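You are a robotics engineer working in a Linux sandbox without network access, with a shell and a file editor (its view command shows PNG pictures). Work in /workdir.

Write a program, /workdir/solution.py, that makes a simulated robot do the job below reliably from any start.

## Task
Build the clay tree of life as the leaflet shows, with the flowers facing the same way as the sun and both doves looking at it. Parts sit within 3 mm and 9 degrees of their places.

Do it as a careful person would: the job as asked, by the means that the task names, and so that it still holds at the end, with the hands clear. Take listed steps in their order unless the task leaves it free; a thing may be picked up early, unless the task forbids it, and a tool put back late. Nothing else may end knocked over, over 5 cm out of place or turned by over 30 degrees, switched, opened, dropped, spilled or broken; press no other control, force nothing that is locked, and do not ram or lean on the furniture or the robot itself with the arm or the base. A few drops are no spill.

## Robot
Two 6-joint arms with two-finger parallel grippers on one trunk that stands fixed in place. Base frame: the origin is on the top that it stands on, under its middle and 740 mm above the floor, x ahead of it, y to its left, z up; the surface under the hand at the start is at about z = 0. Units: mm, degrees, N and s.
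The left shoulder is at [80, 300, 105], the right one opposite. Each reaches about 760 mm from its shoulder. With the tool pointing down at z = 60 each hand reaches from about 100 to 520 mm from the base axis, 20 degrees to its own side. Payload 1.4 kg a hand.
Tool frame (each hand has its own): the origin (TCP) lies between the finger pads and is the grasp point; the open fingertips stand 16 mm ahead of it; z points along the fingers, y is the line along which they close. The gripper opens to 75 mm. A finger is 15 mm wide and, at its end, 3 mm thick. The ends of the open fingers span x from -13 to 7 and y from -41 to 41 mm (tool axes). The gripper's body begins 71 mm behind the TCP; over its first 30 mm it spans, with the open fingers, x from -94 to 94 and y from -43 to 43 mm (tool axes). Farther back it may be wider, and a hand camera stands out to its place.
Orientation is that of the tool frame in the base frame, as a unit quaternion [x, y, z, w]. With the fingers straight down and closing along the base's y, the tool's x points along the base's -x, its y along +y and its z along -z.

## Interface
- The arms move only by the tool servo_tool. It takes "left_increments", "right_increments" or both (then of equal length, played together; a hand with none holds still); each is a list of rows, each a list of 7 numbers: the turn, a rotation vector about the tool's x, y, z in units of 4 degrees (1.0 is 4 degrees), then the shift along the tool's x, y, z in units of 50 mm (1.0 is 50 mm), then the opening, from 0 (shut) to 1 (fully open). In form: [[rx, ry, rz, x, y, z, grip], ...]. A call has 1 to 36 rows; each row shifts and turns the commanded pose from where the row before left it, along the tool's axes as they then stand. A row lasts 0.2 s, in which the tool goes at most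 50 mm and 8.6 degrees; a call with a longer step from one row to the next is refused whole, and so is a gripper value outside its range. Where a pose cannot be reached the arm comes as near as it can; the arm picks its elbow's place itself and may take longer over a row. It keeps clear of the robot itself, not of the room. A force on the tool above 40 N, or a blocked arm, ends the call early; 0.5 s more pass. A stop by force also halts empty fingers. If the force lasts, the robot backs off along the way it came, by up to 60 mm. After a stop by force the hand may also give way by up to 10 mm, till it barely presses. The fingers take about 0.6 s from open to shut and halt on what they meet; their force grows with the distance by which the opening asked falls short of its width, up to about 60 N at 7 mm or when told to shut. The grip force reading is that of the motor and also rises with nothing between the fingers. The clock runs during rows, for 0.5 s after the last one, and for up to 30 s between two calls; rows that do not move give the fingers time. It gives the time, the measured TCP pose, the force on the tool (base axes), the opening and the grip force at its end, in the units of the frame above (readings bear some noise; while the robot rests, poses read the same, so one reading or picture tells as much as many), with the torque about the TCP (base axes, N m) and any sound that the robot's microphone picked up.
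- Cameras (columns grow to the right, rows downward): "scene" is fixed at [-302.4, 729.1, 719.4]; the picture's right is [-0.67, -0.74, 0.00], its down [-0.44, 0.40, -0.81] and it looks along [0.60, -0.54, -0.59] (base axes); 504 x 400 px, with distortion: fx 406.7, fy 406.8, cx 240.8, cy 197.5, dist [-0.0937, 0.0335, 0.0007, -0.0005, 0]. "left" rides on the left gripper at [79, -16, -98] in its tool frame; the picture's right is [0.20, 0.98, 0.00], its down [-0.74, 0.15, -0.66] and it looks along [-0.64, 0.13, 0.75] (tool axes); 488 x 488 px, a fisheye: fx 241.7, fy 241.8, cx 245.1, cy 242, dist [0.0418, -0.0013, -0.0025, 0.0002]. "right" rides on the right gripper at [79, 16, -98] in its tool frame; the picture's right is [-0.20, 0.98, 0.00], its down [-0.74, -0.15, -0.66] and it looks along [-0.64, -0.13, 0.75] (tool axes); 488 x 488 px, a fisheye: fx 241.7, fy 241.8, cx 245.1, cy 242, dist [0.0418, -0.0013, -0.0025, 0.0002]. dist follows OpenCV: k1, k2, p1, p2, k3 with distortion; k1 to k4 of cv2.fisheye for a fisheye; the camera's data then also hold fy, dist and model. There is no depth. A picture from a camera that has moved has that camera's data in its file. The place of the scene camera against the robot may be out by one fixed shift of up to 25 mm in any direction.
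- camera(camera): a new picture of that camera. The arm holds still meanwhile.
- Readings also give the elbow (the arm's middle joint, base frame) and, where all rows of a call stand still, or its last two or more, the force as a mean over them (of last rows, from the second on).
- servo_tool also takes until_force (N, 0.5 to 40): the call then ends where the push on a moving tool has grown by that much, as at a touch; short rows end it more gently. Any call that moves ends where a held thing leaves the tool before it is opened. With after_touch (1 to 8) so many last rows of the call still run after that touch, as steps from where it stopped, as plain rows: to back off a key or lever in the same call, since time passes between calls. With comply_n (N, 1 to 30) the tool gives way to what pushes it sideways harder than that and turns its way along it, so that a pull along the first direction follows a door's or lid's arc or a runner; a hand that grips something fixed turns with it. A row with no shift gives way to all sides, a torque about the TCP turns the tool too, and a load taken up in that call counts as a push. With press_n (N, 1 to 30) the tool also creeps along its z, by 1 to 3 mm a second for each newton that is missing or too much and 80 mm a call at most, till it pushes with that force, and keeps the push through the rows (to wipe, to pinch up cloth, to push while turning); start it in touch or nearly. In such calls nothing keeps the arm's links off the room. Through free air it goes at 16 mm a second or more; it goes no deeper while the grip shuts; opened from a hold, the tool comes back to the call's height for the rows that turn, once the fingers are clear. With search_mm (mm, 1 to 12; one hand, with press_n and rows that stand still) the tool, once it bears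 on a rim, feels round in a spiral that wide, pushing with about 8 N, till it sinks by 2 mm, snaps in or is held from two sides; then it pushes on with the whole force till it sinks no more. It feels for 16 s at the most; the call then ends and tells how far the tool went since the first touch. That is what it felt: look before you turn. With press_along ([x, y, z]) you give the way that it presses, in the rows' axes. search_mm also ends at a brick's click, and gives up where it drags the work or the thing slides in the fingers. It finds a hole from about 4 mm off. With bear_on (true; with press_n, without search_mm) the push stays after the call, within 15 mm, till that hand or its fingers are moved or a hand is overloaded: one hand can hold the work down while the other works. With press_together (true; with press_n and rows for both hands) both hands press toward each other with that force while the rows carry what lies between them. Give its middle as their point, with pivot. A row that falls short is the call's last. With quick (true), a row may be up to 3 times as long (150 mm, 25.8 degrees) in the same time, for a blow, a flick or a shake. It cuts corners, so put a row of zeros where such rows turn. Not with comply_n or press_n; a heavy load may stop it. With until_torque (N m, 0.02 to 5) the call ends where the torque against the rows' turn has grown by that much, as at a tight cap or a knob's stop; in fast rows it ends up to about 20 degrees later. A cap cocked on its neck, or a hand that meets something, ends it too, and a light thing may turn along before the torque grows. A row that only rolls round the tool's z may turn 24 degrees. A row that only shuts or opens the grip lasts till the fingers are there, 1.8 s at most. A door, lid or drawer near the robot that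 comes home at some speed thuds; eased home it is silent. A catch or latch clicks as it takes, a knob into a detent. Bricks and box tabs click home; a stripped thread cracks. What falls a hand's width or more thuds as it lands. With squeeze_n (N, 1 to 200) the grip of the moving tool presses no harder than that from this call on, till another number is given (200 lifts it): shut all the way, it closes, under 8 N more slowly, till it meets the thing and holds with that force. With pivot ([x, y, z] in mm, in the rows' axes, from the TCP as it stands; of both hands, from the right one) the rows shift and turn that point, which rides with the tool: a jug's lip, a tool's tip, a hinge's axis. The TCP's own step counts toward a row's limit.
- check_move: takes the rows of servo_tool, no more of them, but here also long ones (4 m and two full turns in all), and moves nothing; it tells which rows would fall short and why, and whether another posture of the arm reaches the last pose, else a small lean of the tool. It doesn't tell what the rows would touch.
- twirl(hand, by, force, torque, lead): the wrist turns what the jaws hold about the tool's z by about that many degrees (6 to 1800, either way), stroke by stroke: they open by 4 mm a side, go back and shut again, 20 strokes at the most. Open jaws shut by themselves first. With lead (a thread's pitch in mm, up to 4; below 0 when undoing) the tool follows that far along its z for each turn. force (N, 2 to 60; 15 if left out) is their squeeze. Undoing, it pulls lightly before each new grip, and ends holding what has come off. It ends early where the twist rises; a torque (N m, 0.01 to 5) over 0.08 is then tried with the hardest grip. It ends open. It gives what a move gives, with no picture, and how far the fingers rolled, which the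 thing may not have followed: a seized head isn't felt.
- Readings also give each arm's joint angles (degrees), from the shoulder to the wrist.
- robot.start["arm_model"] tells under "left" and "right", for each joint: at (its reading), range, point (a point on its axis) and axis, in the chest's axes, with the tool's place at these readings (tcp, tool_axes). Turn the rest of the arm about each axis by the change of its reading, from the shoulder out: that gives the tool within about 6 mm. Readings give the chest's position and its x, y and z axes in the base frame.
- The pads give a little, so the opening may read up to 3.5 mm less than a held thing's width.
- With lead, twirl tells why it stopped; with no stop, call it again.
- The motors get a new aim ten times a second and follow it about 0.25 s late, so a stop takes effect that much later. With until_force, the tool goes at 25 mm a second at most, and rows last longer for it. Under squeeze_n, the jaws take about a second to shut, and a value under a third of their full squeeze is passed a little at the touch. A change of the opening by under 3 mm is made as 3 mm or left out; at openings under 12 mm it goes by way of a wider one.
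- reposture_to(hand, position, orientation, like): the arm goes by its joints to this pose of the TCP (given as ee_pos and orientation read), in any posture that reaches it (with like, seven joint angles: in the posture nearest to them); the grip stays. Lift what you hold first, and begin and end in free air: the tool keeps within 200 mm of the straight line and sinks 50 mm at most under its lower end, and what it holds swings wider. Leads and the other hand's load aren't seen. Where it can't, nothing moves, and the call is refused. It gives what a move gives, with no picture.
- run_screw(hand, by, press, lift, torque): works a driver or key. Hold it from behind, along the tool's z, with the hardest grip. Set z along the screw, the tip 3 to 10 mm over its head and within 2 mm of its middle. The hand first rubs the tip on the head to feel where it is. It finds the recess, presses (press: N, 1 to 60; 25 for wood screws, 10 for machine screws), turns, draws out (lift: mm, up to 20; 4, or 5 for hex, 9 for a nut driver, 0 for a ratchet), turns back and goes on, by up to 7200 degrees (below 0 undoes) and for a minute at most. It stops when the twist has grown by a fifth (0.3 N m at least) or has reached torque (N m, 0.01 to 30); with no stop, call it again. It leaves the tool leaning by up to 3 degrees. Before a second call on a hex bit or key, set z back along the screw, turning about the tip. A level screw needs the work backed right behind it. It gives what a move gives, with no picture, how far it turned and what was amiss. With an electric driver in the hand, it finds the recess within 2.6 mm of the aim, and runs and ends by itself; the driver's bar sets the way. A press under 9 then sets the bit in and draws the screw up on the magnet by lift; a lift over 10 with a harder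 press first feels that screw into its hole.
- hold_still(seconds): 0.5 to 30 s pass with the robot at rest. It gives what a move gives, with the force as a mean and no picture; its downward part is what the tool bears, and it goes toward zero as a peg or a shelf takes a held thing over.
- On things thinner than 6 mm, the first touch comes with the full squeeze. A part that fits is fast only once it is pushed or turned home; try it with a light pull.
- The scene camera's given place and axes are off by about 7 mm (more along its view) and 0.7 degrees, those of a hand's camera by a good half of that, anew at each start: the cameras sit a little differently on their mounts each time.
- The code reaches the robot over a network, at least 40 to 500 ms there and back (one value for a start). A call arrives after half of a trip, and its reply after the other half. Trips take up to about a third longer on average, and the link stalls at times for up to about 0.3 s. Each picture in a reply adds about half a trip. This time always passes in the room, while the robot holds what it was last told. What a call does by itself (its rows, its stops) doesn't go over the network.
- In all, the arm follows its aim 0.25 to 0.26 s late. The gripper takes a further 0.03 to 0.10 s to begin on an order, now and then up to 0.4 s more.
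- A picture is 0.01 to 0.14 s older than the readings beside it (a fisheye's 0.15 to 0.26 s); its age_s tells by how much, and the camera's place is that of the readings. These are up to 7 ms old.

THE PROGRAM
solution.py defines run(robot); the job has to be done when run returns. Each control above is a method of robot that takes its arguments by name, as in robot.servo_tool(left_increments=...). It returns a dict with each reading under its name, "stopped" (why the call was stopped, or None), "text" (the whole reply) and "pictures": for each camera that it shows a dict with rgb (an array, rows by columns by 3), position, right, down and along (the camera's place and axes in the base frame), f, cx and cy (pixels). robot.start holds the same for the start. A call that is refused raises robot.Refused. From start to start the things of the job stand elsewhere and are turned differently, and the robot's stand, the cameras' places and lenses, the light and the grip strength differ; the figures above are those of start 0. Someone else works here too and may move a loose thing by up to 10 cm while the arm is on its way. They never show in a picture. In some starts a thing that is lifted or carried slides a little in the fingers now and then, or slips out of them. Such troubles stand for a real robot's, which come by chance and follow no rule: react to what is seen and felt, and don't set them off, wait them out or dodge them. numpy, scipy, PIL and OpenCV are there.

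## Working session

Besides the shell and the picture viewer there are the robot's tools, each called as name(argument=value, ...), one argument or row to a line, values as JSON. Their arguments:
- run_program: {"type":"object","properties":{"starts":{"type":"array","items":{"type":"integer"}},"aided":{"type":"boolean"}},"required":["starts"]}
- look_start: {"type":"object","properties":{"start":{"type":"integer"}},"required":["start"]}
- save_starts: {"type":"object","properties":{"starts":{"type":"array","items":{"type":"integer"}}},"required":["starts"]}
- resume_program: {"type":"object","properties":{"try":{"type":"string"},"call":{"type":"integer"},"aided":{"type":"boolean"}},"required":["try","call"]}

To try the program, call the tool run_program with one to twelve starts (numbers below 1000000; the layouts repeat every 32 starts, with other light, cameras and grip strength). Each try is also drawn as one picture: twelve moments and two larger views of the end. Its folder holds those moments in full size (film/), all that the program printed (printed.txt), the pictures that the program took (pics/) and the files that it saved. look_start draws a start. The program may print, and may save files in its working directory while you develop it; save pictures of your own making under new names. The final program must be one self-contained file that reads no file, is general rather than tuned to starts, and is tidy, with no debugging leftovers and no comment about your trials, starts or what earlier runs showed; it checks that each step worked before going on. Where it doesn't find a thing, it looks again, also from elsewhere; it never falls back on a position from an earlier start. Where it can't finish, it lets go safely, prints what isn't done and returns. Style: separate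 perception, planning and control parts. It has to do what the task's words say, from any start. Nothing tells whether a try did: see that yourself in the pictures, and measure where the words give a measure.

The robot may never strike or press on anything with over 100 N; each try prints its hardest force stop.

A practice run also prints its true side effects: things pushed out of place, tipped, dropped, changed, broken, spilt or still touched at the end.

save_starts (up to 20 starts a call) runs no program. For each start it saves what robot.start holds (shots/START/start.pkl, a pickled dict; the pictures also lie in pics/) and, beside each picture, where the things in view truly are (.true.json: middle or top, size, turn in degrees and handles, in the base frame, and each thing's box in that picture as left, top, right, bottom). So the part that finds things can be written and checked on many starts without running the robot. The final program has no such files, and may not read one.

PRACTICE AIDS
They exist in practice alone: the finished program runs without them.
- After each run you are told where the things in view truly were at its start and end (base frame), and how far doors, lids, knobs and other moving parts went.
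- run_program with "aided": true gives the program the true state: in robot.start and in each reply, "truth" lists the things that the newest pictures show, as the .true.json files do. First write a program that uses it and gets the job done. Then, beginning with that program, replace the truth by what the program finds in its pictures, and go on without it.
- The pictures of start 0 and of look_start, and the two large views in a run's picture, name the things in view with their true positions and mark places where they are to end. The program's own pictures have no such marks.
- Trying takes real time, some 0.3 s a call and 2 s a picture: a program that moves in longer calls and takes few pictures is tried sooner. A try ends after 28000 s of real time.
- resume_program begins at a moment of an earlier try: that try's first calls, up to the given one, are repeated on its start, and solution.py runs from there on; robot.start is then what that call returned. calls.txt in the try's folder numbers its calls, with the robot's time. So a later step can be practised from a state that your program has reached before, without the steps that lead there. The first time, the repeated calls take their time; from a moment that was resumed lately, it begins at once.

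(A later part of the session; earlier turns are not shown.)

```bash
cd /workdir; cat src/d_belief.py
```

```text
class Kinematics:
    """One arm's joints; angles in radians, stiffness in N m per radian."""
    STIFFNESS = np.array([300, 330, 330, 20, 12, 10])

    def __init__(self, start, side):
        model, chest = start['arm_model'][side], np.array(start['chest position'])
        self.used = np.flatnonzero(np.linalg.norm(model['axis'], axis=1) > 0.5)
        self.at, self.limits = np.radians(model['at'])[self.used], np.radians(model['range'])[self.used]
        self.points, self.axes = np.array(model['point'])[self.used] + chest, unit(np.array(model['axis'])[self.used])
        self.tool = pose(model['tcp'] + chest, Rotation.from_matrix(np.array(model['tool_axes']).T).as_matrix())
        wrist = self.points[5] + self.axes[5] * ((self.points[4] - self.points[5]) @ self.axes[5])
        self.wrist = transform(inverse(self.tool), wrist)
        self.home = self._angles(self.tool)
        corners = [self._in_plane(p - self.points[0], self.home[0]) for p in (*self.points[1:4], wrist)]
        self.shoulder, self.links = corners[0], np.diff(corners)
        self.senses = np.sign([self.axes[0, 2], np.cross(self.axes[4], self.tool[:3, 2]) @ self.axes[1],
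                               -self.axes[5] @ self.tool[:3, 2]])

    @staticmethod
    def _in_plane(vector, bearing):
        return complex(vector[0] * np.cos(bearing) + vector[1] * np.sin(bearing), vector[2])

    def _angles(self, tool):
        """The arm's bearing, and the tool's dip in the arm's plane, its swing out of it and its roll."""
        x, y, _ = transform(tool, self.wrist) - self.points[0]
        bearing = np.arctan2(y, x)
        side = np.array([-np.sin(bearing), np.cos(bearing), 0]) @ tool[:3, :3]
        return np.array([bearing, np.angle(self._in_plane(tool[:3, 2], bearing)),
                         np.arcsin(np.clip(side[2], -1, 1)), np.arctan2(side[1], side[0])])

    def solve(self, tool):
        """Joint angles for a pose, and their least distance to a limit in degrees (below 0: out of reach)."""
        angles = self._angles(tool)
        bearing, dip, swing, roll = wrap(angles - self.home, 2 * np.pi)
        span = (self._in_plane(transform(tool, self.wrist) - self.points[0], angles[0])
                - self.links[2] * np.exp(1j * dip) - self.shoulder)
        upper, lower = np.abs(self.links[:2])
        cosine = (abs(span) ** 2 + upper ** 2 - lower ** 2) / (2 * upper * abs(span))
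        elbow = upper * np.exp(1j * (np.angle(span) + np.arccos(np.clip(cosine, -1, 1))))
        first, second = -np.angle(elbow / self.links[0]), -np.angle((span - elbow) / self.links[1])
        joints = self.at + [self.senses[0] * bearing, first, second - first, -dip - second,
                            self.senses[1] * swing, self.senses[2] * roll]
        margin = np.degrees(np.minimum(joints - self.limits[:, 0], self.limits[:, 1] - joints)).min()
        return joints, min(margin, (upper + lower - abs(span) - 10) / 3)

    def place(self, joints):
        """The tool's pose, and a point on each joint's axis with that axis."""
        moved, points, axes = np.eye(4), [], []
        for point, axis, angle in zip(self.points, self.axes, joints - self.at):
            points.append(transform(moved, point))
            axes.append(moved[:3, :3] @ axis)
            about = rotation(axis * angle)
            moved = moved @ pose(point - about @ point, about)
        return moved @ self.tool, np.array(points), np.array(axes)

    def within_limits(self, joints, margin=0.03):
        return np.clip(joints, self.limits[:, 0] + margin, self.limits[:, 1] - margin)

    def loaded(self, tool, point, force):
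        """The command under which the soft joints push with a force at a point of the tool, without bending."""
        joints = self.solve(tool)[0]
        plain, points, axes = self.place(joints)
        torques = np.cross(axes, transform(tool, point) - points) @ force / 1000
        return self.place(self.within_limits(joints + torques / self.STIFFNESS, 0.004))[0] @ inverse(plain) @ tool


class ArmError:
    """Where a tool truly is, given its reading.

    The unknowns are the joints' zeros (6), their sag per N m (6), the arm's
    footing (6), and what is left over in the present posture (6).
    """
    LEFT_OVER = spread(0.5, 0.15)
    PRIOR = np.r_[np.radians([2.0] * 6 + [0.6] * 6) ** 2, np.diag(spread((6, 4, 3), 0.4)), np.diag(LEFT_OVER)]

    @staticmethod
    def correct(arm, reading, values):
        """The true pose, and the twists in the base frame that the unknowns give it."""
        joints = arm.solve(reading)[0]
        plain, points, axes = arm.place(joints)
        weights = [(12, 1, points[1:3].mean(0)), (10, 2, points[2:4].mean(0)), (5, 3, points[4]),
                   (7, 5, transform(plain, (-44, 0, -110)))]
        torques = sum(np.sum(np.cross(at - points, (0, 0, -newtons / 1000)) * axes, 1) * (np.arange(6) <= last)
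                      for newtons, last, at in weights)
        bent, points, axes = arm.place(joints + values[:6] + values[6:12] * torques)
        footing = pose(arm.points[0])
        true = nudge(nudge(footing, values[12:18]) @ inverse(footing) @ bent @ inverse(plain) @ reading, values[18:])
        turns = np.c_[np.cross(points, axes), axes].T
        return true, np.c_[turns, turns * torques, adjoint(footing), adjoint(true)]


class Belief:
    """A Kalman filter over the arms' errors, the cameras' mounts and the parts' poses.

    Every frame but the hands' hangs on a parent: a hand, another part, or the table (None).
    """

    def __init__(self, arms, mounts):
        self.arms, self.cov, self.slots = arms, np.zeros((0, 0)), {}
        self.errors, self.readings, self.local, self.parent, self.kind = {}, {}, {}, {}, {}
        self._frames = {}
        for side in arms:
            self.errors[side] = np.zeros(len(ArmError.PRIOR))
            self._restart(side, np.diag(ArmError.PRIOR))
            self.put(side + ' camera', None, side, mounts[side], spread((3, 3, 4), 0.4))

    def copy(self):
        twin = copy.copy(self)
        twin.__dict__.update({name: value.copy() for name, value in vars(self).items()})
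        return twin

    def _restart(self, name, cov):
        if name not in self.slots:
            self.slots[name] = slice(len(self.cov), len(self.cov) + len(cov))
            self.cov = np.pad(self.cov, (0, len(cov)))
        slot = self.slots[name]
        self.cov[slot], self.cov[:, slot] = 0, 0
        self.cov[slot, slot] = cov
        self._frames = {}

    def put(self, name, kind, parent, local, cov):
        """Adds a frame or hangs it up anew."""
        self.parent[name], self.local[name] = parent, local
        if kind:
            self.kind[name] = kind
        self._restart(name, cov)

    def loosen(self, name, cov):
        slot = self.slots[name]
        slot = slice(slot.stop - 6, slot.stop)
        self.cov[slot, slot] += cov

    def read(self, side, reading):
        """Takes a new reading; what was left over in the old posture fades with the way gone."""
        if side in self.readings:
            mm, degrees = gap_between(self.readings[side], reading)
            kept = np.exp(-mm / 60 - degrees / 20 - 0.1 * (mm > 0.4))
            slot = slice(self.slots[side].stop - 6, self.slots[side].stop)
            self.cov[slot] *= kept
            self.cov[:, slot] *= kept
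            self.cov[slot, slot] += (1 - kept ** 2) * ArmError.LEFT_OVER
            self.errors[side] = self.errors[side] * np.r_[np.ones(18), np.full(6, kept)]
        self.readings[side] = reading
        self._frames = {}

    def reading_for(self, side, tool):
        """The reading at which the tool truly has this pose."""
        reading = tool
        for _ in range(3):
            reading = reading @ inverse(ArmError.correct(self.arms[side], reading, self.errors[side])[0]) @ tool
        return reading

    def _frame(self, name):
        if name not in self._frames:
            at, slopes = np.eye(4), np.zeros((6, len(self.cov)))
            if name in self.arms:
                at, slopes[:, self.slots[name]] = ArmError.correct(self.arms[name], self.readings[name],
                                                                   self.errors[name])
            elif name is not None:
                above, inherited = self._frame(self.parent[name])
                at, slopes = above @ self.local[name], inherited.copy()
                slopes[:, self.slots[name]] = adjoint(at)
            self._frames[name] = at, slopes
        return self._frames[name]

    def pose(self, name):
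        return self._frame(name)[0]

    def relative(self, name, base):
        """A frame's pose in another, that pose's covariance, and its slopes to the unknowns."""
        (at, slopes), (base_at, base_slopes) = self._frame(name), self._frame(base)
        slopes = adjoint(inverse(at)) @ (slopes - base_slopes)
        return inverse(base_at) @ at, slopes @ self.cov @ slopes.T, slopes

    def _weigh(self, name, base, fit):
        expected, cov, slopes = self.relative(name, base)
        size = self.kind[name].radius if name in self.kind else 40
        flaws = spread(0.12, np.degrees(0.2 / size))
        inverted = np.linalg.inv(np.eye(6) + fit.information @ (cov + flaws))
        drive = inverted @ (fit.information @ twist_between(expected, fit.local) + fit.pull)
        return slopes, drive, inverted @ fit.information, drive @ (cov + flaws) @ drive

    def surprise(self, name, base, fit):
        return self._weigh(name, base, fit)[3]

    def fuse(self, name, base, fit):
        slopes, drive, gain, _ = self._weigh(name, base, fit)
        lever = self.cov @ slopes.T
        step = lever @ drive
        self.cov = self.cov - lever @ gain @ lever.T
        self.cov = (self.cov + self.cov.T) / 2
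        for other, slot in self.slots.items():
            if other in self.arms:
                self.errors[other] = self.errors[other] + step[slot]
            else:
                self.local[other] = nudge(self.local[other], step[slot])
        self._frames = {}

    def forget(self, name):
        del self.kind[name]

    def take(self, side, name, grip):
        """Hangs a part on the hand that has just shut on it; the pads centre it and may turn it a little."""
        local = self.relative(name, side)[0]
        x, _, z = transform(local, grip.point)
        axis = local[:3, 0 if grip.contact == 'flat' else 2]
        wanted = {'flat': axis * (0, 1, 0), 'line': axis * (1, 0, 1), 'point': axis}[grip.contact]
        local = pose((x, 0, z), rotation(np.cross(axis, unit(wanted))) @ local[:3, :3]) @ shift(*-np.array(grip.point))
        angles = {'flat': (0.4, 2, 0.4), 'line': (1.2, 2, 1.2), 'point': (2, 2, 2)}[grip.contact]
        from_pads = adjoint(inverse(local) @ shift(x, 0, z))
        self.put(name, None, side, local, from_pads @ spread((0.8, 0.3, 0.8), angles) @ from_pads.T)

    def held_by(self, side):
        return next((name for name in self.kind if self.parent[name] == side), None)

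    def only(self, kind_name):
        return next(name for name, kind in self.kind.items() if kind.name == kind_name)

    def touching(self, kind, at):
        """The parts that one of this kind at this pose would run into."""
        own = cKDTree(transform(at, kind.cloud))
        return [name for name, other in self.kind.items()
                if own.query(transform(self.pose(name), other.sparse), distance_upper_bound=3)[0].min() < 1.5]

    def laid_out(self, kind=None):
        """The parts that still stand by themselves."""
        return [name for name, own in self.kind.items() if self.parent[name] is None and kind in (None, own)]

    def mesh(self, name):
        return self.kind[name].standing if self.parent[name] is None else self.kind[name].loose

    def jolt(self, name):
        """The covariance of a small sudden move of a part."""
        parent = self.parent[name]
        if parent is None:
            return spread((4, 4, 0.3), (0.3, 0.3, 4))
        if parent not in self.arms:
            return spread((0.5, 0.5, 4), 3)
        from_pads = adjoint(inverse(self.local[name]) @ shift(z=6))
        return from_pads @ spread((3, 0.5, 3), (2, 6, 2)) @ from_pads.T


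class Eyes:
    """Brings the belief into line with pictures."""

    def __init__(self, belief):
        self.belief = belief
        self.cast = {side: np.zeros(3) for side in belief.arms}
        self.faces, self.votes, self.fits = {}, {}, {}
        self.picture = self.side = self.width = None

    def draw(self, belief, extra=None):
        """Draws the hand, the parts in view and maybe one more item, which comes last."""
        self.picture.pose = belief.pose(self.side + ' camera')
        names, items = [self.side], [(hand_mesh(round(self.width * 2) / 2), belief.pose(self.side))]
        for name, kind in belief.kind.items():
            middle = transform(inverse(self.picture.pose) @ belief.pose(name), kind.middle)
            distance = np.linalg.norm(middle)
            off_axis = np.arccos(middle[2] / distance) - np.arcsin(min(kind.radius / distance, 1))
            if off_axis < 1.1 and distance < 330 + 2 * kind.radius:
                names.append(name)
                items.append((belief.mesh(name), belief.pose(name)))
        return names, Drawing(self.picture, items + ([extra] if extra else []))

    def absorb(self, side, data, width, focus=()):
        """Fits all parts in view. Returns those that should show but don't."""
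        self.picture, self.side, self.width = Picture(data, self.cast[side]), side, width
        camera, trial = side + ' camera', self.belief.copy()
        names, drawing = self.draw(trial)
        areas = {name: drawing.area(index) for index, name in enumerate(names)}
        order = sorted(names, key=lambda name: (name != side, trial.parent.get(name) != side, -areas[name]))
        seen, jolted, absent = [], [], []
        for name in order:
            sighting = Sighting(drawing, names.index(name))
            if not sighting.usable or areas[name] < 80 or (name == side and not 20 < width):
                continue
            expected, cov, _ = trial.relative(name, camera)
            fit = sighting.fit(expected, cov)
            odd = trial.surprise(name, camera, fit) > 25
            if name != side and (odd or fit.edges < (0.8 if name in focus else 0.45)):
                other = sighting.fit(expected, cov + trial.jolt(name))
                if convincing(other) and other.edges > 0.5 and merit(other) > merit(fit) + (-0.03 if odd else 0.12):
                    trial.loosen(name, trial.jolt(name))
                    jolted.append(name)
                    fit, odd = other, False
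            if convincing(fit) and not odd:
                trial.fuse(name, camera, fit)
                seen.append(name)
            elif name != side and (fit.paint < 0.55 or fit.edges < 0.25) and areas[name] > 150:
                absent.append(name)
            self.votes[name] = self.votes.get(name, 0) + (name in seen and fit.edges > 0.5) - (name in absent)
        self._commit(trial, seen, jolted)
        return absent

    def _commit(self, trial, seen, jolted):
        """Draws the parts where the first round found them, and fuses the finer fits."""
        belief, camera = self.belief, self.side + ' camera'
        for name in belief.kind:
            belief.loosen(name, belief.jolt(name) * (1 if name in jolted else 1e-4))
        names, drawing = self.draw(trial)
        self.fits, tints = {}, [np.zeros((30, 3))]
        for name in (name for name in seen if name in names):
            sighting = Sighting(drawing, names.index(name))
            if sighting.usable:
                fit = self.fits[name] = sighting.refine(*belief.relative(name, camera)[:2], sighting.drawn, (2, 2))
                belief.fuse(name, camera, fit)
                tints.append(sighting.tints(fit.local))
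                self._note_face(name, fit.local)
        self.cast[self.side] = self.cast[self.side] + 0.5 * np.median(np.vstack(tints), 0)

    def _note_face(self, name, local):
        """Counts how often a flower's or the sun's face shows on its front rather than on its back."""
        belief, kind = self.belief, self.belief.kind.get(name)
        if kind is None or kind.face is None or belief.parent[name] is not None:
            return
        facing = -unit(inverse(local)[:3, 3] - (0, 0, kind.face))[0]
        if abs(facing) < 0.45:
            return
        plain, marks, radius = (YELLOW, [ORANGE], 9) if kind.name == 'crown' else (kind.key.paint, [WHITE, ORANGE], 4)
        angle = np.linspace(0, 2 * np.pi, 16, endpoint=False)
        ring = np.c_[np.full(16, -np.sign(facing) * SLAB / 2), radius * np.cos(angle), kind.face + radius * np.sin(angle)]
        tones = self.picture.look_up(self.picture.tones, self.picture.pixels(transform(local, ring)))
        unmarked, marked = likeness(tones, plain), np.max([likeness(tones, paint) for paint in marks], 0)
        marked_share = np.mean(unmarked < 0.1) if marked.max() > 0.1 else 0
        self.faces[name] = self.faces.get(name, 0) + facing * (marked_share - np.mean(unmarked > 0.3))
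        if self.faces[name] < -1:
            self.faces[name] *= -1
            belief.put(name, kind, None, belief.local[name] @ turn(z=180), spread((2, 2, 0.3), (0.3, 0.3, 3)))

    def _spots(self, kind, taken, middle, reach):
        """Places on the table where a kind's paint stands out."""
        steps = np.arange(-reach, reach + 1, 2.0)
        grid = np.stack(np.meshgrid(steps + middle[0], steps + middle[1], [kind.rest + kind.key.height]), -1)[:, :, 0]
        pixels = self.picture.project(grid)
        paint = self.picture.paint_map(kind.key.paint) ** 2 * ~taken
        flat = (self.picture.look_up(paint, pixels) * self.picture.inside(pixels)).astype(np.float32)
        size = kind.key.radius / 2
        peaks = cv2.GaussianBlur(flat, (0, 0), 0.6 * size) - cv2.GaussianBlur(flat, (0, 0), 2 * size)
        highest = cv2.dilate(peaks, np.ones((int(4 * size) | 1,) * 2))
        rows, columns = np.nonzero((peaks >= highest) & (peaks > 0.07))
        best = np.argsort(-peaks[rows, columns])[:6]
        return grid[rows[best], columns[best], :2]

    def _turns(self, kind, spot):
        """The likeliest poses of a part near a spot, by its paints."""
        mesh = kind.standing
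        points, quads = mesh.sample(260, mesh.areas ** 0.8 * (mesh.paint != HOLE) * (mesh.normals[:, 2] > -0.5))
        offsets = kind.key.radius * np.array([-0.5, -0.25, 0, 0.25, 0.5])
        yaws = np.arange(-90, 90 if kind.face or kind.period == 180 else 270, 9) if kind.period > 90 else [0]
        yaws = np.arange(-45, 45, 6) if kind.name == 'foot' else yaws
        poses = np.array([shift(spot[0] + x, spot[1] + y, kind.rest) @ turn(z=yaw)
                          for yaw, x, y in product(yaws, offsets, offsets)])
        placings = inverse(self.picture.pose) @ poses
        eyes = -np.einsum('nij,ni->nj', placings[:, :3, :3], placings[:, :3, 3])
        weights = np.maximum(unit(eyes) @ mesh.normals[quads].T, 0)
        scores = paint_scores(self.picture, placings, points, mesh.paint[quads], 2.0)
        scores = np.sum((scores - 0.3) * weights, 1) / weights.sum(1).mean()
        by_yaw = scores.reshape(len(yaws), -1)
        first = np.argmax(by_yaw.max(1))
        second = np.argmax(by_yaw.max(1) - 9 * (np.abs(wrap(np.array(yaws) - yaws[first], 180)) < 25))
        return [poses[k * by_yaw.shape[1] + by_yaw[k].argmax()] for k in {first, second} if by_yaw[k].max() > 0.03]

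    def find(self, name, kind, middle, reach):
        """Looks for a standing part that the belief doesn't explain yet, and enters it."""
        others, camera = self.belief.copy(), self.side + ' camera'
        others.kind.pop(name, None)
        taken = cv2.dilate((self.draw(others)[1].item >= 0).astype(np.uint8), np.ones((5, 5))) > 0
        best = None
        for spot in self._spots(kind, taken, middle, reach):
            for guess in self._turns(kind, spot):
                fit, trial = self._try_pose(others, name, kind, guess)
                if fit and fit.edges > 0.6 and fit.paint > 0.65 and (not best or merit(fit) > merit(best[0])):
                    rivals = others.touching(kind, trial.pose(name))
                    if all(others.kind[rival].radius < kind.radius for rival in rivals):
                        best = fit, trial
            if best:
                break
        if not best:
            return False
        found = best[1].pose(name)
        self.belief.put(name, kind, None, shift(*found[:2, 3], kind.rest) @ turn(z=heading(found)), self.unplaced(kind))
        self.belief.fuse(name, camera, best[0])
        self.fits[name] = best[0]
        self.faces[name] = self.votes[name] = 0
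        self._note_face(name, best[0].local)
        return True

    @staticmethod
    def unplaced(kind):
        return spread((30, 30, 0.4), (0.4, 0.4, 15 if kind.period > 90 or kind.name == 'foot' else 0.1))

    def _try_pose(self, others, name, kind, guess):
        camera, fit = self.side + ' camera', None
        trial = others.copy()
        trial.put(name, None, None, guess, self.unplaced(kind))
        expected, cov, _ = trial.relative(name, camera)
        local = expected
        for stage in range(2):
            drawing = self.draw(others, (kind.standing, others.pose(camera) @ local))[1]
            sighting = Sighting(drawing, len(drawing.items) - 1)
            if not sighting.usable or len(sighting.contour.points) < 30:
                return None, None
            if stage == 0:
                local = sighting.search(local, spread((3, 3, 1), (1, 1, 5)))
            fit = sighting.refine(expected, cov, local, (3, 2, 2) if stage else (5, 4, 3))
            local = fit.local
            if fit.paint < 0.5:
                return None, None
        if trial.surprise(name, camera, fit) > 20:
            return None, None
        trial.fuse(name, camera, fit)
        return fit, trial

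    def confirmed(self, kind):
        return sum(self.votes[name] > 0 for name in self.belief.laid_out(kind))

    def discover(self):
        """Enters parts that haven't been seen before, and drops finds that don't bear out."""
        belief = self.belief
        for kind_name, count in SUPPLY.items():
            kind = KINDS[kind_name]
            for name in belief.laid_out(kind):
                rivals = belief.touching(kind, belief.pose(name))
                if self.votes[name] < 0 or any(belief.kind[rival].radius > kind.radius for rival in rivals):
                    belief.forget(name)
            for name in (f'{kind_name} {k + 1}' for k in range(2 * count + 1)):
                if name not in belief.kind and (self.confirmed(kind) >= count
                                                or not self.find(name, kind, belief.pose(self.side)[:2, 3], 240)):
                    break

    def keep_best(self):
        for kind_name, count in SUPPLY.items():
            for name in sorted(self.belief.laid_out(KINDS[kind_name]), key=self.votes.get)[:-count]:
                self.belief.forget(name)
```

```bash
cd /workdir; cat src/e_plan.py
```

```text
# ======================================================================
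# Planning
# ======================================================================

Place = namedtuple('Place', 'kind holder local')
Plan = namedtuple('Plan', 'side name grip hold spin score')


def leaflet():
    """The places in the leaflet's order. Of two like places, the far one comes first."""
    def pair(kind, holder, x, y, z=SOCKET_TOP):
        return [Place(kind, holder, shift(k * x if not y else x, k * y, z)) for k in (1, -1)]

    def on_post(kind, z):
        return [Place(kind, 'foot', shift(z=FOOT_TOP + z))]

    doves = [Place('dove', 'crown', turn(z=yaw) @ shift(0, CROWN_ARM, SOCKET_TOP)) for yaw in (0, 180)]
    return (on_post('green bough', 0)
            + pair('apple', 'green bough', SHORT_ARM, 0) + pair('pink flower', 'green bough', 0, LONG_ARM)
            + pair('candle', 'green bough', 0, CUP_ARM, CUP_FLOOR)
            + on_post('bead', HUB) + on_post('teal bough', HUB + BEAD)
            + pair('yellow flower', 'teal bough', -TEAL_ARM[0], TEAL_ARM[1])
            + pair('blue flower', 'teal bough', TEAL_ARM[0], TEAL_ARM[1])
            + on_post('bead', 2 * HUB + BEAD) + on_post('crown', 2 * HUB + 2 * BEAD) + doves)


def stroke(place):
    """How far a part goes down from its first touch to its seat."""
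    return KINDS[place.kind].stem or POST_TOP - place.local[2, 3]


def opening_for(grip):
    return min(round(grip.width + 15), 75)


def segment_distance(points, start, end):
    share = np.clip((points - start) @ (end - start) / np.sum((end - start) ** 2), 0, 1)
    return np.linalg.norm(points - start - share[:, None] * (end - start), axis=1)


@lru_cache(None)
def hand_cloud(width):
    return np.vstack([Mesh(finger_skins(width)).cloud(3.5), Mesh(palm_skins(width)).cloud(7.0)])


class Room:
    """What one arm has to keep clear of."""
    FAR = 25.0

    def __init__(self, planner, side, without=None):
        belief = planner.belief
        self.planner, self.belief, self.side, self.arm = planner, belief, side, belief.arms[side]
        clouds = [transform(belief.pose(name), kind.cloud) for name, kind in belief.kind.items()
                  if name != without and belief.parent[name] != side]
        self.parts = cKDTree(np.vstack(clouds + [np.zeros((1, 3))]))
        self.bodies = [(np.zeros(3), np.array([0, 0, 700.0]), 60)]
        for other, arm in belief.arms.items():
            self.bodies.append((arm.points[0] * (1, 1, 0), arm.points[0] + (0, 0, 60), 48))
            if other != side:
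                points = arm.place(arm.solve(belief.readings[other])[0])[1]
                self.bodies += [(points[1], points[2], 50), (points[2], points[3], 50),
                                (points[3], belief.pose(other)[:3, 3], 115)]

    def clearance(self, tool, joints, cloud):
        """The least distance from the arm, and from a cloud that rides on its tool, to anything else."""
        points, coarse = transform(tool, cloud), transform(tool, cloud[::4])
        links = self.arm.place(joints)[1]
        forearm = np.vstack([np.linspace(links[2], links[3], 8), np.linspace(links[3], links[5], 4)])
        gaps = [self.parts.query(points, distance_upper_bound=self.FAR)[0].min(),
                self.parts.query(forearm, distance_upper_bound=self.FAR + 42)[0].min() - 42,
                self.planner.headroom(points[points[:, 2] < 60] if points[:, 2].min() < 60 else coarse, coarse),
                segment_distance(coarse, links[1], links[2]).min() - 36]
        for start, end, radius in self.bodies:
            gaps += [segment_distance(coarse, start, end).min() - radius,
                     segment_distance(forearm, start, end).min() - radius - 42]
        return min(self.FAR, *gaps)


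class Planner:
    """Chooses grips, leans, viewpoints and paths."""

    def __init__(self, belief):
        self.belief, self.boards, self.limits = belief, np.zeros((0, 4)), {}
        self.lens = {side: Mesh(lens_skins(belief.local[side + ' camera'])).cloud(3.5) for side in belief.arms}

    def note_table(self):
        """Boards lie under the parts that are laid out; what stands beyond the farthest ones is unknown."""
        belief = self.belief
        self.boards = np.array([(*belief.pose(name)[:2, 3], belief.kind[name].radius + 30, belief.kind[name].rest)
                                for name in belief.laid_out()]).reshape(-1, 4)
        points = np.vstack([transform(belief.pose(name), belief.kind[name].sparse) for name in belief.kind])
        self.limits = {sign: points[sign * points[:, 1] > 0, 0].max(initial=400) + 10 for sign in (1, -1)}

    def headroom(self, low, coarse):
        on_board = np.linalg.norm(low[:, None, :2] - self.boards[:, :2], axis=2) < self.boards[:, 2]
        gap = np.min(low[:, 2] - np.max(on_board * self.boards[:, 3], 1, initial=0))
        for sign, limit in self.limits.items():
            beyond = coarse[sign * coarse[:, 1] > 120]
            gap = np.min(limit + 0.6 * beyond[:, 2] - beyond[:, 0], initial=gap)
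        return gap

    def cloud(self, side, width, load=False):
        """The hand with its camera, and with what it holds, in the tool's frame."""
        clouds = [hand_cloud(round(width)), self.lens[side]]
        held = self.belief.held_by(side)
        if load and held:
            clouds.append(transform(self.belief.local[held], self.belief.kind[held].cloud))
        return np.vstack(clouds)

    def joints(self, side, tool):
        return self.belief.arms[side].solve(self.belief.reading_for(side, tool))

    def seat(self, place):
        return self.belief.pose(self.belief.only(place.holder)) @ place.local

    def ease(self, room, tool, cloud, rise):
        """Rates a pose and the way straight up from it, by joint margins and clearance: 0 (won't do) to 1."""
        if min(room.arm.solve(shift(z=z) @ tool)[1] for z in (0, rise)) < -8:
            return 0.0
        (low, margin), (high, high_margin) = (self.joints(room.side, shift(z=z) @ tool) for z in (0, rise))
        margin, gap = min(margin, high_margin), room.FAR
        for share in (0, 0.5, 1):
            if margin > 0 and gap > 3:
                gap = min(gap, room.clearance(shift(z=share * rise) @ tool, low + share * (high - low), cloud))
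        return np.tanh(max(margin, 0) / 7) * np.tanh(max(gap - 3, 0) / 6)

    def holds(self, kind, side):
        """The ways of gripping a kind of part in which the open hand is clear of it."""
        own = cKDTree(kind.cloud)
        for grip in kind.grips:
            cloud = self.cloud(side, opening_for(grip))
            for pitch, yaw in product(grip.pitches, grip.yaws):
                hold = shift(*grip.point) @ tool_down(yaw, pitch) @ shift(2, 0, -grip.reach)
                if own.query(transform(hold, cloud), distance_upper_bound=4)[0].min() > 3.5:
                    yield grip, yaw, pitch, hold

    def choose(self, place, names, shunned=()):
        """The best arm, part and grip for a place, or None."""
        kind, seat, plans = KINDS[place.kind], self.seat(place), []
        for side in self.belief.arms:
            rooms, placings = {name: Room(self, side, name) for name in names if (side, name) not in shunned}, {}
            for (grip, yaw, pitch, hold), name in product(self.holds(kind, side), rooms):
                cloud, picking = self.cloud(side, opening_for(grip)), None
                way = np.linalg.norm(self.belief.pose(name)[:2, 3] - self.belief.arms[side].points[0, :2])
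                for spin in range(-180, 180, kind.period or 15) if kind.period < 360 else [0]:
                    key = grip.point, pitch, (yaw, spin) if kind.period > 90 else wrap(yaw + spin)
                    if key not in placings:
                        placings[key] = self.ease(rooms[name], seat @ turn(z=spin) @ hold, cloud, stroke(place) + 8)
                    if placings[key] and picking is None:
                        picking = self.ease(rooms[name], self.belief.pose(name) @ hold, cloud, 40)
                    if placings[key] and picking:
                        cost = abs(pitch - grip.best) / 60 + abs(spin) / (400 if kind.period else 1500) + way / 2000
                        plans.append(Plan(side, name, grip, hold, spin, np.log(picking * placings[key]) - cost))
        return max(plans, key=lambda plan: plan.score, default=None)

    @staticmethod
    def poised(kind, seat, height, corner, aside=0.0, tilt=0.0):
        """A part's pose with its tip above its hole's rim, set off and leaning toward one corner."""
        toward = unit([*corner, 0])
        return (seat @ shift(*aside * toward) @ shift(z=kind.tip + kind.stem + height)
                @ turn(*tilt * np.cross([0, 0, 1], toward)) @ shift(z=-kind.tip))

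    def corners(self, side, seat, width, tilt):
        """The corners of a hole toward which the held part may lean, the easiest first."""
        name, room, cloud = self.belief.held_by(side), Room(self, side), self.cloud(side, width)
        kind, hold = self.belief.kind[name], inverse(self.belief.local[name])
        rated = sorted(((self.ease(room, self.poised(kind, seat, -3, corner, 5, tilt) @ hold, cloud, 12), corner)
                        for corner in product((1, -1), repeat=2)), reverse=True)
        return [corner for ease, corner in rated if ease >= 0.5 * rated[0][0]]

    def _within_reach(self, side, tool):
        return self.belief.arms[side].within_limits(self.joints(side, tool)[0])

    def route(self, side, goal, width):
        """Readings along a clear way to a pose, kept as low as it may be; None if there is none."""
        arm, start, room = self.belief.arms[side], self.belief.pose(side), Room(self, side)
        cloud = self.cloud(side, width, load=True)

        def gap(joints):
            tool = ArmError.correct(arm, arm.place(joints)[0], self.belief.errors[side])[0]
            return room.clearance(tool, joints, cloud)

        first, last = arm.solve(self.belief.readings[side])[0], self._within_reach(side, goal)
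        ends = [(arm.place(joints)[0][:3, 3], gap(joints) - 1.5) for joints in (first, last)]
        lowest = min(start[2, 3], goal[2, 3])
        for margin in (14, 7):
            for rise, out in sorted(product(range(0, 260, 25), (0, 50, 100, -50)), key=lambda p: p[0] + abs(p[1]) * 0.7):
                raised = [self._within_reach(side, shift(z=max(lowest + rise - end[2, 3], 0)) @ end) for end in (start, goal)]
                middle = arm.place(np.mean(raised, 0))[0]
                middle[:2, 3] += out * unit(middle[:2, 3] - arm.points[0, :2])
                path = self._fill([first, raised[0], arm.within_limits(arm.solve(middle)[0]), raised[1], last])
                readings = [arm.place(joints)[0] for joints in path]
                needs = [min(margin, *(least + np.linalg.norm(reading[:3, 3] - at) / 8 for at, least in ends))
                         for reading in readings]
                order = np.argsort(np.arange(len(path)) % 4, kind='stable')
                if all(gap(path[k]) >= needs[k] for k in order):
                    return readings
        return None

    @staticmethod
    def _fill(knots):
        """Joint angles in even steps from knot to knot."""
        path = []
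        for start, end in zip(knots, knots[1:]):
            count = int(np.ceil(np.max(np.abs(end - start) * (430, 400, 350, 230, 200, 170)) / 16))
            path += [start + (end - start) * (k + 1) / count for k in range(count)]
        return path or knots[-1:]

    def lookouts(self, side):
        """Poses from which an arm's camera sweeps its side of the table."""
        sign, shoulder = (1 if side == 'left' else -1), self.belief.arms[side].points[0]
        sweep = {'left': ((0, 280), (45, 250), (15, 220), (-35, 240)), 'right': ((0, 280), (0, 210), (-25, 220), (-35, 310))}
        more = ((-10, 350), (-45, 270), (25, 310), (-62, 260), (60, 300), (-10, 200))
        return [shift(*shoulder[:2], 215) @ turn(z=sign * bearing) @ shift(reach) @ tool_down(0, 14)
                for bearing, reach in sweep[side] + more]

    def rest(self, side):
        """Where an idle arm waits."""
        shoulder = self.belief.arms[side].points[0]
        return shift(*shoulder[:2], 190) @ turn(z=8 * np.sign(shoulder[1])) @ shift(310) @ tool_down(0, 14)

    def viewpoints(self, side, point):
        """Poses from which a point shows clear of the fingers, those near the present one first."""
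        room, cloud, found = Room(self, side), self.cloud(side, 75), []
        mount = self.belief.local[side + ' camera']
        for yaw, pitch, distance in product(range(-150, 180, 30), (0, 15, 30), (190, 240)):
            tool = tool_down(yaw, pitch)
            tool[:3, 3] = point - tool[:3, :3] @ transform(mount, distance * unit([0, -0.45, 1]))
            if self.ease(room, tool, cloud, 0) > 0.7:
                found.append(tool)
        return sorted(found, key=lambda tool: np.dot(gap_between(self.belief.pose(side), tool), (1, 2)))
```

```bash
cd /workdir; cat src/f_control.py; cat tmp/hooks.py
```

```text
# ======================================================================
# Control
# ======================================================================

class Trouble(Exception):
    """A step didn't go as meant."""


def tool_reading(reply, side):
    return pose(reply[side + '_ee_pos'], Rotation.from_quat(reply[side + '_orientation']).as_matrix())


class Arm:
    """Moves one arm. `command` is the pose that it is told; soft joints let it fall behind on contact."""

    def __init__(self, robot, side, belief, planner):
        self.robot, self.side, self.belief, self.planner = robot, side, belief, planner
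        self.opening = 75.0
        self._note(robot.start)
        self.command = self.reading

    def _note(self, reply):
        self.reading, self.width = tool_reading(reply, self.side), reply[self.side + '_grip_width']
        self.belief.read(self.side, self.reading)

    def play(self, poses, stride=20.0, rests=1, **options):
        """Commands a series of poses. Returns False if the arm was stopped on the way."""
        rows, grip = [], self.opening / 75
        for goal in poses:
            mm, degrees = gap_between(self.command, goal)
            for left in range(int(max(mm / stride, degrees / min(6, stride))) + 1, 0, -1):
                step = twist_between(self.command, goal) / left
                rows.append([*(np.degrees(step[3:]) / 4).tolist(), *(step[:3] / 50).tolist(), grip])
                self.command = nudge(self.command, step)
        rows += [[0.0] * 6 + [grip]] * rests
        for first in range(0, len(rows), 36):
            reply = self.robot.servo_tool(**{self.side + '_increments': rows[first:first + 36]}, **options)
            self._note(reply)
            if reply['stopped'] or 'out of reach' in reply['text']:
                self.command = self.reading
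                return False
        return True

    def steer(self, tool, stride=2.0, **options):
        """Commands a true pose, whether or not the tool can follow."""
        return self.play([self.belief.reading_for(self.side, tool)], stride, **options)

    def press(self, tool, point, newtons):
        """Commands a true pose together with a push straight down at a point of the tool."""
        reading = self.belief.reading_for(self.side, tool)
        return self.play([self.belief.arms[self.side].loaded(reading, point, np.array([0, 0, -newtons]))], 1.5)

    def reach(self, tool, within=2.0, stride=10.0, **options):
        """Goes straight to a true pose through free air."""
        for _ in range(4):
            self.command = self.reading
            if not self.steer(tool, stride, rests=2, **options):
                raise Trouble('the hand met something')
            mm, degrees = gap_between(self.belief.pose(self.side), tool)
            if mm < within and degrees < within:
                return
        if mm > 6:
            raise Trouble('the arm fell short')

    def travel(self, tool):
        """Goes to a true pose round whatever is in the way."""
        route = self.planner.route(self.side, tool, max(self.width, self.opening))
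        if route is None:
            raise Trouble('there is no clear way')
        self.command = self.reading
        if not self.play(route, 30, rests=2):
            raise Trouble('the arm was stopped')
        mm, degrees = gap_between(self.reading, route[-1])
        if mm > 25 or degrees > 10:
            raise Trouble('the arm fell short')

    def rise(self, height, stride=6.0):
        self.command = self.reading
        self.play([shift(z=height) @ self.reading], stride, rests=2)

    def open(self, width):
        self.opening = float(width)
        self.play([], rests=3)

    def shut(self):
        self.opening = 0.0
        self.play([], rests=7, squeeze_n=SQUEEZE)


SQUEEZE = 45
TILT, OFFSET = 7.0, 2.0


class Builder:
    """Carries out the leaflet's steps."""

    def __init__(self, robot):
        self.robot, start, sides = robot, robot.start, ('left', 'right')
        self.belief = Belief({side: Kinematics(start, side) for side in sides},
                             {side: inverse(tool_reading(start, side)) @ camera_pose(start['pictures'][side])
                              for side in sides})
        self.eyes, self.planner = Eyes(self.belief), Planner(self.belief)
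        self.arms = {side: Arm(robot, side, self.belief, self.planner) for side in sides}
        self.grips = {}

    # Looking

    def snap(self, arm, focus=()):
        data = self.robot.camera(camera=arm.side)['pictures'][arm.side]
        return self.eyes.absorb(arm.side, data, arm.width, focus)

    def look(self, arm, *focus):
        """Takes a picture and follows up parts that have been moved. Tells whether those in focus show."""
        for name in self.snap(arm, focus):
            if self.belief.parent[name] is None:
                self.eyes.find(name, self.belief.kind[name], self.belief.pose(name)[:2, 3], 130)
        return all(name in self.eyes.fits for name in focus)

    def survey(self):
        """Sweeps the table until every part has been seen from two places."""
        for side, arm in self.arms.items():
            self.eyes.absorb(side, self.robot.start['pictures'][side], arm.width)
            arm.travel(self.planner.lookouts(side)[0])
        for first, last in ((0, 4), (4, 7), (7, 10)):
            for side, arm in self.arms.items():
                for lookout in self.planner.lookouts(side)[first:last]:
                    arm.travel(lookout)
                    self.snap(arm)
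                    self.eyes.discover()
                self.park(arm)
            if all(self.eyes.confirmed(KINDS[name]) >= count for name, count in SUPPLY.items()):
                break
        self.eyes.keep_best()
        if not self.belief.laid_out(KINDS['foot']):
            raise Trouble('the foot was not found')
        self.planner.note_table()
        self.square_apples()

    def square_apples(self):
        """An apple's peg is hidden, but it stands square to the board like those of its neighbours."""
        belief = self.belief
        flat = [belief.pose(name) for name in belief.laid_out() if belief.kind[name].stem and belief.kind[name].period > 90]
        for name in belief.laid_out(KINDS['apple']):
            yaw = np.median([wrap(heading(at), 90) for at in flat] or [0])
            belief.put(name, None, None, pose(belief.pose(name)[:3, 3]) @ turn(z=yaw), spread((1, 1, 0.4), (0.4, 0.4, 0.1)))

    def seek(self, arm, name):
        """Looks for a part from other places."""
        kind, last = self.belief.kind[name], self.belief.pose(name)
        arm.open(75)
        for viewpoint in self.planner.viewpoints(arm.side, transform(last, kind.middle))[::3][:5]:
            arm.travel(viewpoint)
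            if self.look(arm, name) or self.eyes.find(name, kind, last[:2, 3], 200):
                return
        self.belief.forget(name)

    def park(self, arm):
        rest = self.planner.rest(arm.side)
        if gap_between(self.belief.pose(arm.side), rest)[0] > 30:
            arm.travel(rest)

    # Picking

    def pick(self, arm, plan):
        name, planned = plan.name, self.belief.pose(plan.name)
        arm.opening = opening_for(plan.grip)
        arm.travel(shift(z=40) @ planned @ plan.hold)
        for height in (20, 0):
            if not self.look(arm, name):
                arm.rise(20 - height)
                self.seek(arm, name)
                raise Trouble(f'the {name} was not where it had been')
            mm, degrees = gap_between(planned, self.belief.pose(name))
            if mm > 10 or degrees > 10:
                raise Trouble(f'the {name} has been moved')
            arm.reach(shift(z=height) @ self.belief.pose(name) @ plan.hold, 1.5 if height else 1.0, 5)
        self.look(arm, name)
        if gap_between(self.belief.pose(arm.side), self.belief.pose(name) @ plan.hold)[0] > 1.5:
            arm.reach(self.belief.pose(name) @ plan.hold, 1.0)
        arm.shut()
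        if abs(arm.width + 1.5 - plan.grip.width) > 4.5:
            arm.open(opening_for(plan.grip))
            arm.rise(40)
            raise Trouble(f'the grip on the {name} missed')
        self.belief.take(arm.side, name, plan.grip)
        self.grips[arm.side] = arm.width
        arm.rise(32, 4)
        self.watch(arm)

    def watch(self, arm):
        """Looks at the held part and at what is near it."""
        name = self.belief.held_by(arm.side)
        if arm.width < self.grips[arm.side] - 5:
            raise Trouble(f'the {name} has slipped out')
        return self.look(arm, name)

    # Inserting

    def tool_for(self, arm, part):
        return part @ inverse(self.belief.local[self.belief.held_by(arm.side)])

    def line_up(self, arm, goal, rounds=3):
        """Brings the held part to goal(), which each picture refines."""
        for _ in range(rounds):
            arm.reach(self.tool_for(arm, goal()), 0.8, 6)
            self.watch(arm)
            if gap_between(self.tool_for(arm, goal()), self.belief.pose(arm.side))[0] < 1.0:
                return

    def height(self, arm, path):
        """How far the held part's tip is above where path(0) would have it."""
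        name = self.belief.held_by(arm.side)
        tip = (0, 0, self.belief.kind[name].tip)
        return (transform(self.belief.pose(name), tip) - transform(path(0), tip))[2]

    def lower(self, arm, path, heights, give):
        """Lowers the held part along path(height). Tells whether it came to bear on something.

        The first height lies in free air, where the step takes up the joints' friction.
        """
        arm.command = arm.reading
        arm.steer(self.tool_for(arm, path(heights[0])))
        arm.command = arm.reading
        for height in heights[1:]:
            arm.steer(self.tool_for(arm, path(height)), 2.5)
            if self.height(arm, path) > height + give:
                return True
        return False

    def bear(self, arm, path, newtons):
        """Pushes the held part down along path(height) from where it is. Gives the way that it went."""
        name, height = self.belief.held_by(arm.side), self.height(arm, path)
        tip = transform(self.belief.local[name], (0, 0, self.belief.kind[name].tip))
        arm.press(self.tool_for(arm, path(height)), tip, newtons)
        return height - self.height(arm, path)

    def push_home(self, arm, path, bottom):
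        """Pushes until the part sinks no more, then eases off. Gives the way that is left to its seat."""
        newtons = 4
        while newtons < 9 and self.height(arm, path) > bottom - 4:
            if self.bear(arm, path, newtons) < 0.6:
                newtons += 2 if self.height(arm, path) > bottom else 4
        self.bear(arm, path, 0.5)
        return self.height(arm, path) - bottom

    def plug(self, arm, place, spin):
        """Sets a peg into its hole. It comes leaning, so that one corner dips in and is drawn to the hole's corner."""
        kind = KINDS[place.kind]

        def seat():
            return self.planner.seat(place) @ turn(z=spin)

        def path(aside=-OFFSET, tilt=TILT):
            return lambda height: self.planner.poised(kind, seat(), height, corner, aside, tilt)

        corners = self.planner.corners(arm.side, seat(), arm.width, TILT)
        corner = corners[0]
        arm.travel(self.tool_for(arm, path()(25)))
        self.watch(arm)
        for attempt in range(8):
            corner, aside = corners[attempt % len(corners)], -OFFSET
            self.line_up(arm, lambda: path()(5.5))
            if self.lower(arm, path(), (2.5, 0, -1.2, -2.4, -3.6, -4.8), 1.2):
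                self.bear(arm, path(), 3)
                caught, sank = max(self.height(arm, path()) - 2.5, -4.5), 0
                while self.height(arm, path()) > caught and aside < 10:
                    aside += 2.5 * (sank < 0.6)
                    sank = self.bear(arm, path(aside), 3)
                self.bear(arm, path(aside / 2, TILT / 2), 3)
            self.bear(arm, path(0, 0), 2)
            if self.push_home(arm, path(0, 0), -kind.stem) < 2:
                return
            self.belief.loosen(self.belief.only(place.holder), spread(0.2, (0.7, 0.7, 2)))
            arm.steer(self.tool_for(arm, path(0, 0)(6)))
        raise Trouble(f'the {kind.name} would not go in')

    def thread(self, arm, place, spin):
        """Slides a part down the post."""
        length = stroke(place)

        def path(offset=(0, 0)):
            return lambda height: self.planner.seat(place) @ shift(*offset, length + height) @ turn(z=spin)

        arm.travel(self.tool_for(arm, path()(12)))
        self.watch(arm)
        for attempt in range(14):
            aimed = path(min(0.9 * np.sqrt(attempt // 2), 2.2) * np.array([np.cos(2.4 * attempt), np.sin(2.4 * attempt)]))
            self.line_up(arm, lambda: aimed(5))
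            if not self.lower(arm, aimed, (2, -1, -3, -5, -8), 2.0) or self.bear(arm, aimed, 3) + self.bear(arm, aimed, 3) > 3:
                break
            arm.steer(self.tool_for(arm, aimed(6)))
        else:
            raise Trouble(f'the {place.kind} would not go onto the post')
        while self.height(arm, path()) > 5 - length:
            self.watch(arm)
            height = self.height(arm, path())
            if self.lower(arm, path(), np.linspace(height - 1.5, max(height - 48, 2 - length), 6), 3.0):
                break
        if self.push_home(arm, path(), -length) > 2:
            raise Trouble(f'the {place.kind} sticks on the post')

    def release(self, arm, plan, place):
        name, holder = plan.name, self.belief.only(place.holder)
        arm.open(opening_for(plan.grip))
        local = place.local @ turn(z=0 if KINDS[place.kind].period else plan.spin)
        self.belief.put(name, None, holder, local, spread((0.4, 0.4, 0.6), (1, 1, 2)))
        self.belief.loosen(holder, spread(0.3, (0.3, 0.3, 1)))
        arm.rise(30, 5)
        seen = self.look(arm, name)
        mm, degrees = gap_between(local, self.belief.local[name])
        if not seen or mm > 2.5 or degrees > 7:
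            print(f'The {name} may not sit right.')

    def fill(self, place):
        """Fetches a part and sets it into its place."""
        kind = KINDS[place.kind]
        for _ in range(5):
            plan = self.planner.choose(place, self.belief.laid_out(kind))
            if plan is None:
                raise Trouble(f'no {kind.name} can be brought to its place')
            arm = self.arms[plan.side]
            for other in self.arms.values():
                if other is not arm:
                    self.park(other)
            try:
                self.pick(arm, plan)
            except Trouble:
                if self.belief.held_by(arm.side):
                    raise
                continue
            (self.plug if kind.stem else self.thread)(arm, place, plan.spin)
            return self.release(arm, plan, place)
        raise Trouble(f'no {kind.name} could be picked up')

    def build(self):
        todo = leaflet()
        try:
            self.survey()
            while todo:
                self.fill(todo[0])
                del todo[0]
        except Trouble as trouble:
            print(f'Stopped, since {trouble}. Not done:', ', '.join(place.kind for place in todo))
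            return
        for arm in self.arms.values():
            self.park(arm)


def run(robot):
    Builder(robot).build()


# ---- development hooks ----
import pickle, time, traceback, os
np.set_printoptions(precision=1, suppress=True, linewidth=200)
_LOG = open('log.txt', 'w', buffering=1)
_N = {'look': 0, 'call': 0, 'time': 0, 'place': None, 'b': None}
def say(*a, loud=False):
    print(f"[{_N['call']} {_N['time']:.0f}s]", *a, file=_LOG)
    if loud: print(*a)
def _short(n): return ''.join(w[:2] for w in n.split())
def _overlay(eyes, sc=2):
    names, d = eyes.draw(eyes.belief); p = eyes.picture
    im = cv2.resize((255*(p.rgb[:, :, ::-1]/255)**0.8).astype(np.uint8), None, fx=sc, fy=sc, interpolation=cv2.INTER_CUBIC)
    for i, n in enumerate(names):
        c = d.contour(i, 2.5)
        for q in p.pixels(transform(d.local[i], c.points)): cv2.circle(im, tuple(np.int32(((q+.5)*sc-.5)*16)), 10, (0, 255, 0) if n in eyes.fits else (255, 0, 255), -1, cv2.LINE_AA, 4)
    return im[::-1, ::-1]
class _Robot:
    def __init__(s, r): s.r = r; s.start = r.start
    def __getattr__(s, k):
        f = getattr(s.r, k)
        def g(*a, **kw):
            out = f(*a, **kw); _N['call'] += 1; _N['time'] = out.get('time', _N['time']); _N['reply'] = out
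            if out.get('stopped') or 'out of reach' in out['text'] or 'thud' in out['text'] or 'sound' in out['text']:
                say('REPLY', out.get('stopped'), [l for l in out['text'].split('\n') if not l.startswith(('left_', 'right_', 'time', 'chest'))])
            return out
        return g
def _state(b):
    return dict(belief={k: v for k, v in vars(b.belief).items() if k not in ('arms', 'kind', '_frames')}, kind={n: k.name for n, k in b.belief.kind.items()},
                eyes={k: v for k, v in vars(b.eyes).items() if k not in ('belief', 'picture', 'fits')}, planner={k: v for k, v in vars(b.planner).items() if k != 'belief'},
                arms={s: a.opening for s, a in b.arms.items()})
def _wrap(cls, name, before=None, after=None):
    f = getattr(cls, name)
    def g(self, *a, **k):
        if before: before(self, *a, **k)
        try: out = f(self, *a, **k)
        except Trouble as t:
            if not getattr(t, 'said', 0): say('TROUBLE in', name, t, loud=True); t.said = 1
            raise
        if after: after(self, out, *a, **k)
        return out
    setattr(cls, name, g)
def _pre_absorb(e, side, data, width, focus=()):
    _N['look'] += 1; os.makedirs('looks', exist_ok=True)
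    pickle.dump((_state(_N['b']), side, data, width, focus), open(f"looks/{_N['look']:03d}.pkl", 'wb')); _N['t0'] = time.process_time()
def _post_absorb(e, out, side, data, width, focus=()):
    say('look', _N['look'], side, 'absent', out, ' '.join(f"{_short(n)}:{100*f.edges:.0f}/{100*f.paint:.0f}" for n, f in e.fits.items()), _rel(side))
    cv2.imwrite(f"looks/{_N['look']:03d}.jpg", _overlay(e))
def _rel(side):
    b, place = _N['b'].belief, _N['place']; n = b.held_by(side)
    if not n or place is None: return ''
    k = b.kind[n]; r = inverse(b.pose(b.only(place.holder)) @ place.local) @ b.pose(n); tip = transform(r, (0, 0, k.tip)) - (0, 0, k.tip + stroke(place))
    if np.linalg.norm(tip[:2]) > 40: return f'inhand {b.local[n][:3, 3]}'
    return f'tip {tip} lean {np.degrees(r[:2, 2])} yaw {wrap(heading(r), 90):.1f} inhand {b.local[n][:3, 3]}'
def _post_play(arm, out, poses, *a, **k):
    r = _N['reply']; s = arm.side
    say('   ', s[0], len(poses), arm.belief.pose(s)[:3, 3], 'lag', arm.command[:3, 3]-arm.reading[:3, 3], 'F', np.array(r[s+'_ft_force']), 'w', arm.width, _rel(s))
def _post_choose(p, plan, *a, **k):
    if plan: h = plan.hold; say('PLAN', plan.name, plan.side, np.round(plan.grip.point), 'yaw %.0f pitch %.0f' % (np.degrees(np.arctan2(-h[0, 1], h[1, 1])), np.degrees(np.arcsin(-h[2, 0]))), 'spin', plan.spin, 'score %.2f' % plan.score)
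def _pre_fill(b, place):
    _N['place'] = place; say('FILL', place.kind, place.local[:3, 3])
    pickle.dump((_state(b), _N['steps'].index(place.local.tobytes()+place.kind.encode())), open(f"state_{_N['call']}.pkl", 'wb'))
def _post_survey(b, out):
    for n in b.belief.kind: say(n, b.belief.pose(n)[:3, 3], round(heading(b.belief.pose(n))), b.eyes.votes[n], round(b.eyes.faces.get(n, 0), 1))
def _post_release(b, out, arm, plan, place):
    t = twist_between(place.local, b.belief.local[plan.name]); say('PLACED', plan.name, t[:3], np.degrees(t[3:]), 'holder', np.degrees(rotvec(b.belief.local[b.belief.only(place.holder)])))
_wrap(Eyes, 'absorb', _pre_absorb, _post_absorb)
_wrap(Eyes, 'find', None, lambda e, out, name, *a: out and say('found', name, e.belief.pose(name)[:3, 3], round(heading(e.belief.pose(name))), '%.2f %.2f' % e.fits[name][3:]))
_wrap(Belief, 'forget', lambda b, name: say('forget', name))
_wrap(Arm, 'play', None, _post_play)
_wrap(Planner, 'choose', None, _post_choose)
_wrap(Builder, 'fill', _pre_fill)
_wrap(Builder, 'survey', None, _post_survey)
_wrap(Builder, 'release', lambda *a: say('release'), _post_release)
for _m in ('pick', 'plug', 'thread', 'line_up', 'lower', 'push_home', 'seek'): _wrap(Builder, _m, lambda *a, _m=_m, **k: say(_m))
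def run(robot):
    b = _N['b'] = Builder(_Robot(robot)); t0 = time.time()
    pickle.dump(robot.start, open('start.pkl', 'wb')); _N['steps'] = [p.local.tobytes()+p.kind.encode() for p in leaflet()]
    if STEPS is not None:
        all_steps = leaflet(); globals()['leaflet'] = lambda: [all_steps[k] for k in STEPS]
    try: b.build()
    except Exception: say(traceback.format_exc(), loud=True)
    print('calls', _N['call'], 'looks', _N['look'], 'real %.0f' % (time.time()-t0), 'cpu %.0f' % time.process_time())
```

```bash
cd /workdir; cat tmp/ed.py tmp/m.py tmp/t4.py; ls runs; ls runs/012* | head -30
```

```text
class F:
    def __init__(s,p): s.p='/workdir/src/'+p if '/' not in p else '/workdir/'+p; s.s=open(s.p).read()
    def r(s,a,b,n=1):
        assert s.s.count(a)>=1,('missing',a)
        assert n==0 or s.s.count(a)==n,('count',s.s.count(a),a)
        s.s=s.s.replace(a,b); return s
    def cut(s,a,b,new):
        i=s.s.index(a); j=s.s.index(b,i+1) if b else len(s.s); s.s=s.s[:i]+new+s.s[j:]; return s
    def w(s): open(s.p,'w').write(s.s)
import cv2,sys,numpy as np
run=sys.argv[1]; idx=eval(sys.argv[2]); c=int(sys.argv[3]) if len(sys.argv)>3 else 3; box=eval(sys.argv[4]) if len(sys.argv)>4 else (0,0,976,976); S=min(1950//c,900)
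ims=[]
for i in idx:
    im=cv2.imread(f'/workdir/runs/{run}/looks/{i:03d}.jpg')[box[1]:box[3],box[0]:box[2]]; im=cv2.resize(im,(S,int(S*im.shape[0]/im.shape[1])),interpolation=cv2.INTER_AREA); cv2.putText(im,str(i),(5,25),0,.8,(255,255,255),2); ims.append(im)
while len(ims)%c: ims.append(ims[0]*0)
cv2.imwrite('/workdir/tmp/o.png',np.vstack([np.hstack(ims[i:i+c]) for i in range(0,len(ims),c)]))
# replay the survey of a run
exec(open('tmp/dev.py').read())
def survey(run,last,verbose=False):
    B,E,*_=restore(run,1)
    for i in range(1,last+1):
        B2,_,side,data,w,f=restore(run,i)
        for k in B.arms: B.read(k,B2.readings[k])
        before=set(B.kind); ab=E.absorb(side,data,w)
        if i>2: E.discover()
        if verbose: print(i,'absent',[short(a) for a in ab],' '.join(('+' if n not in before else '')+short(n)+':%.0f/%.0f'%(100*f.edges,100*f.paint) for n,f in E.fits.items()),'dropped',before-set(B.kind))
    return B,E
if __name__=='__main__':
    t=time.time(); B,E=survey(sys.argv[1],int(sys.argv[2]),True); print(time.time()-t)
    for n in B.kind: print(n,B.pose(n)[:3,3].round(),round(heading(B.pose(n))),E.votes[n],round(E.faces.get(n,0),1))
002_start1
004_start1
005_start1
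006_start3
007_start1
007_start3
008_start1
008_start3
009_start1
010_start3
011_start3
012_start1
013_start2
013_start5
014_start2
014_start5
calls.txt
film
film.png
log.txt
looks
pics
printed.txt
solution.py
```

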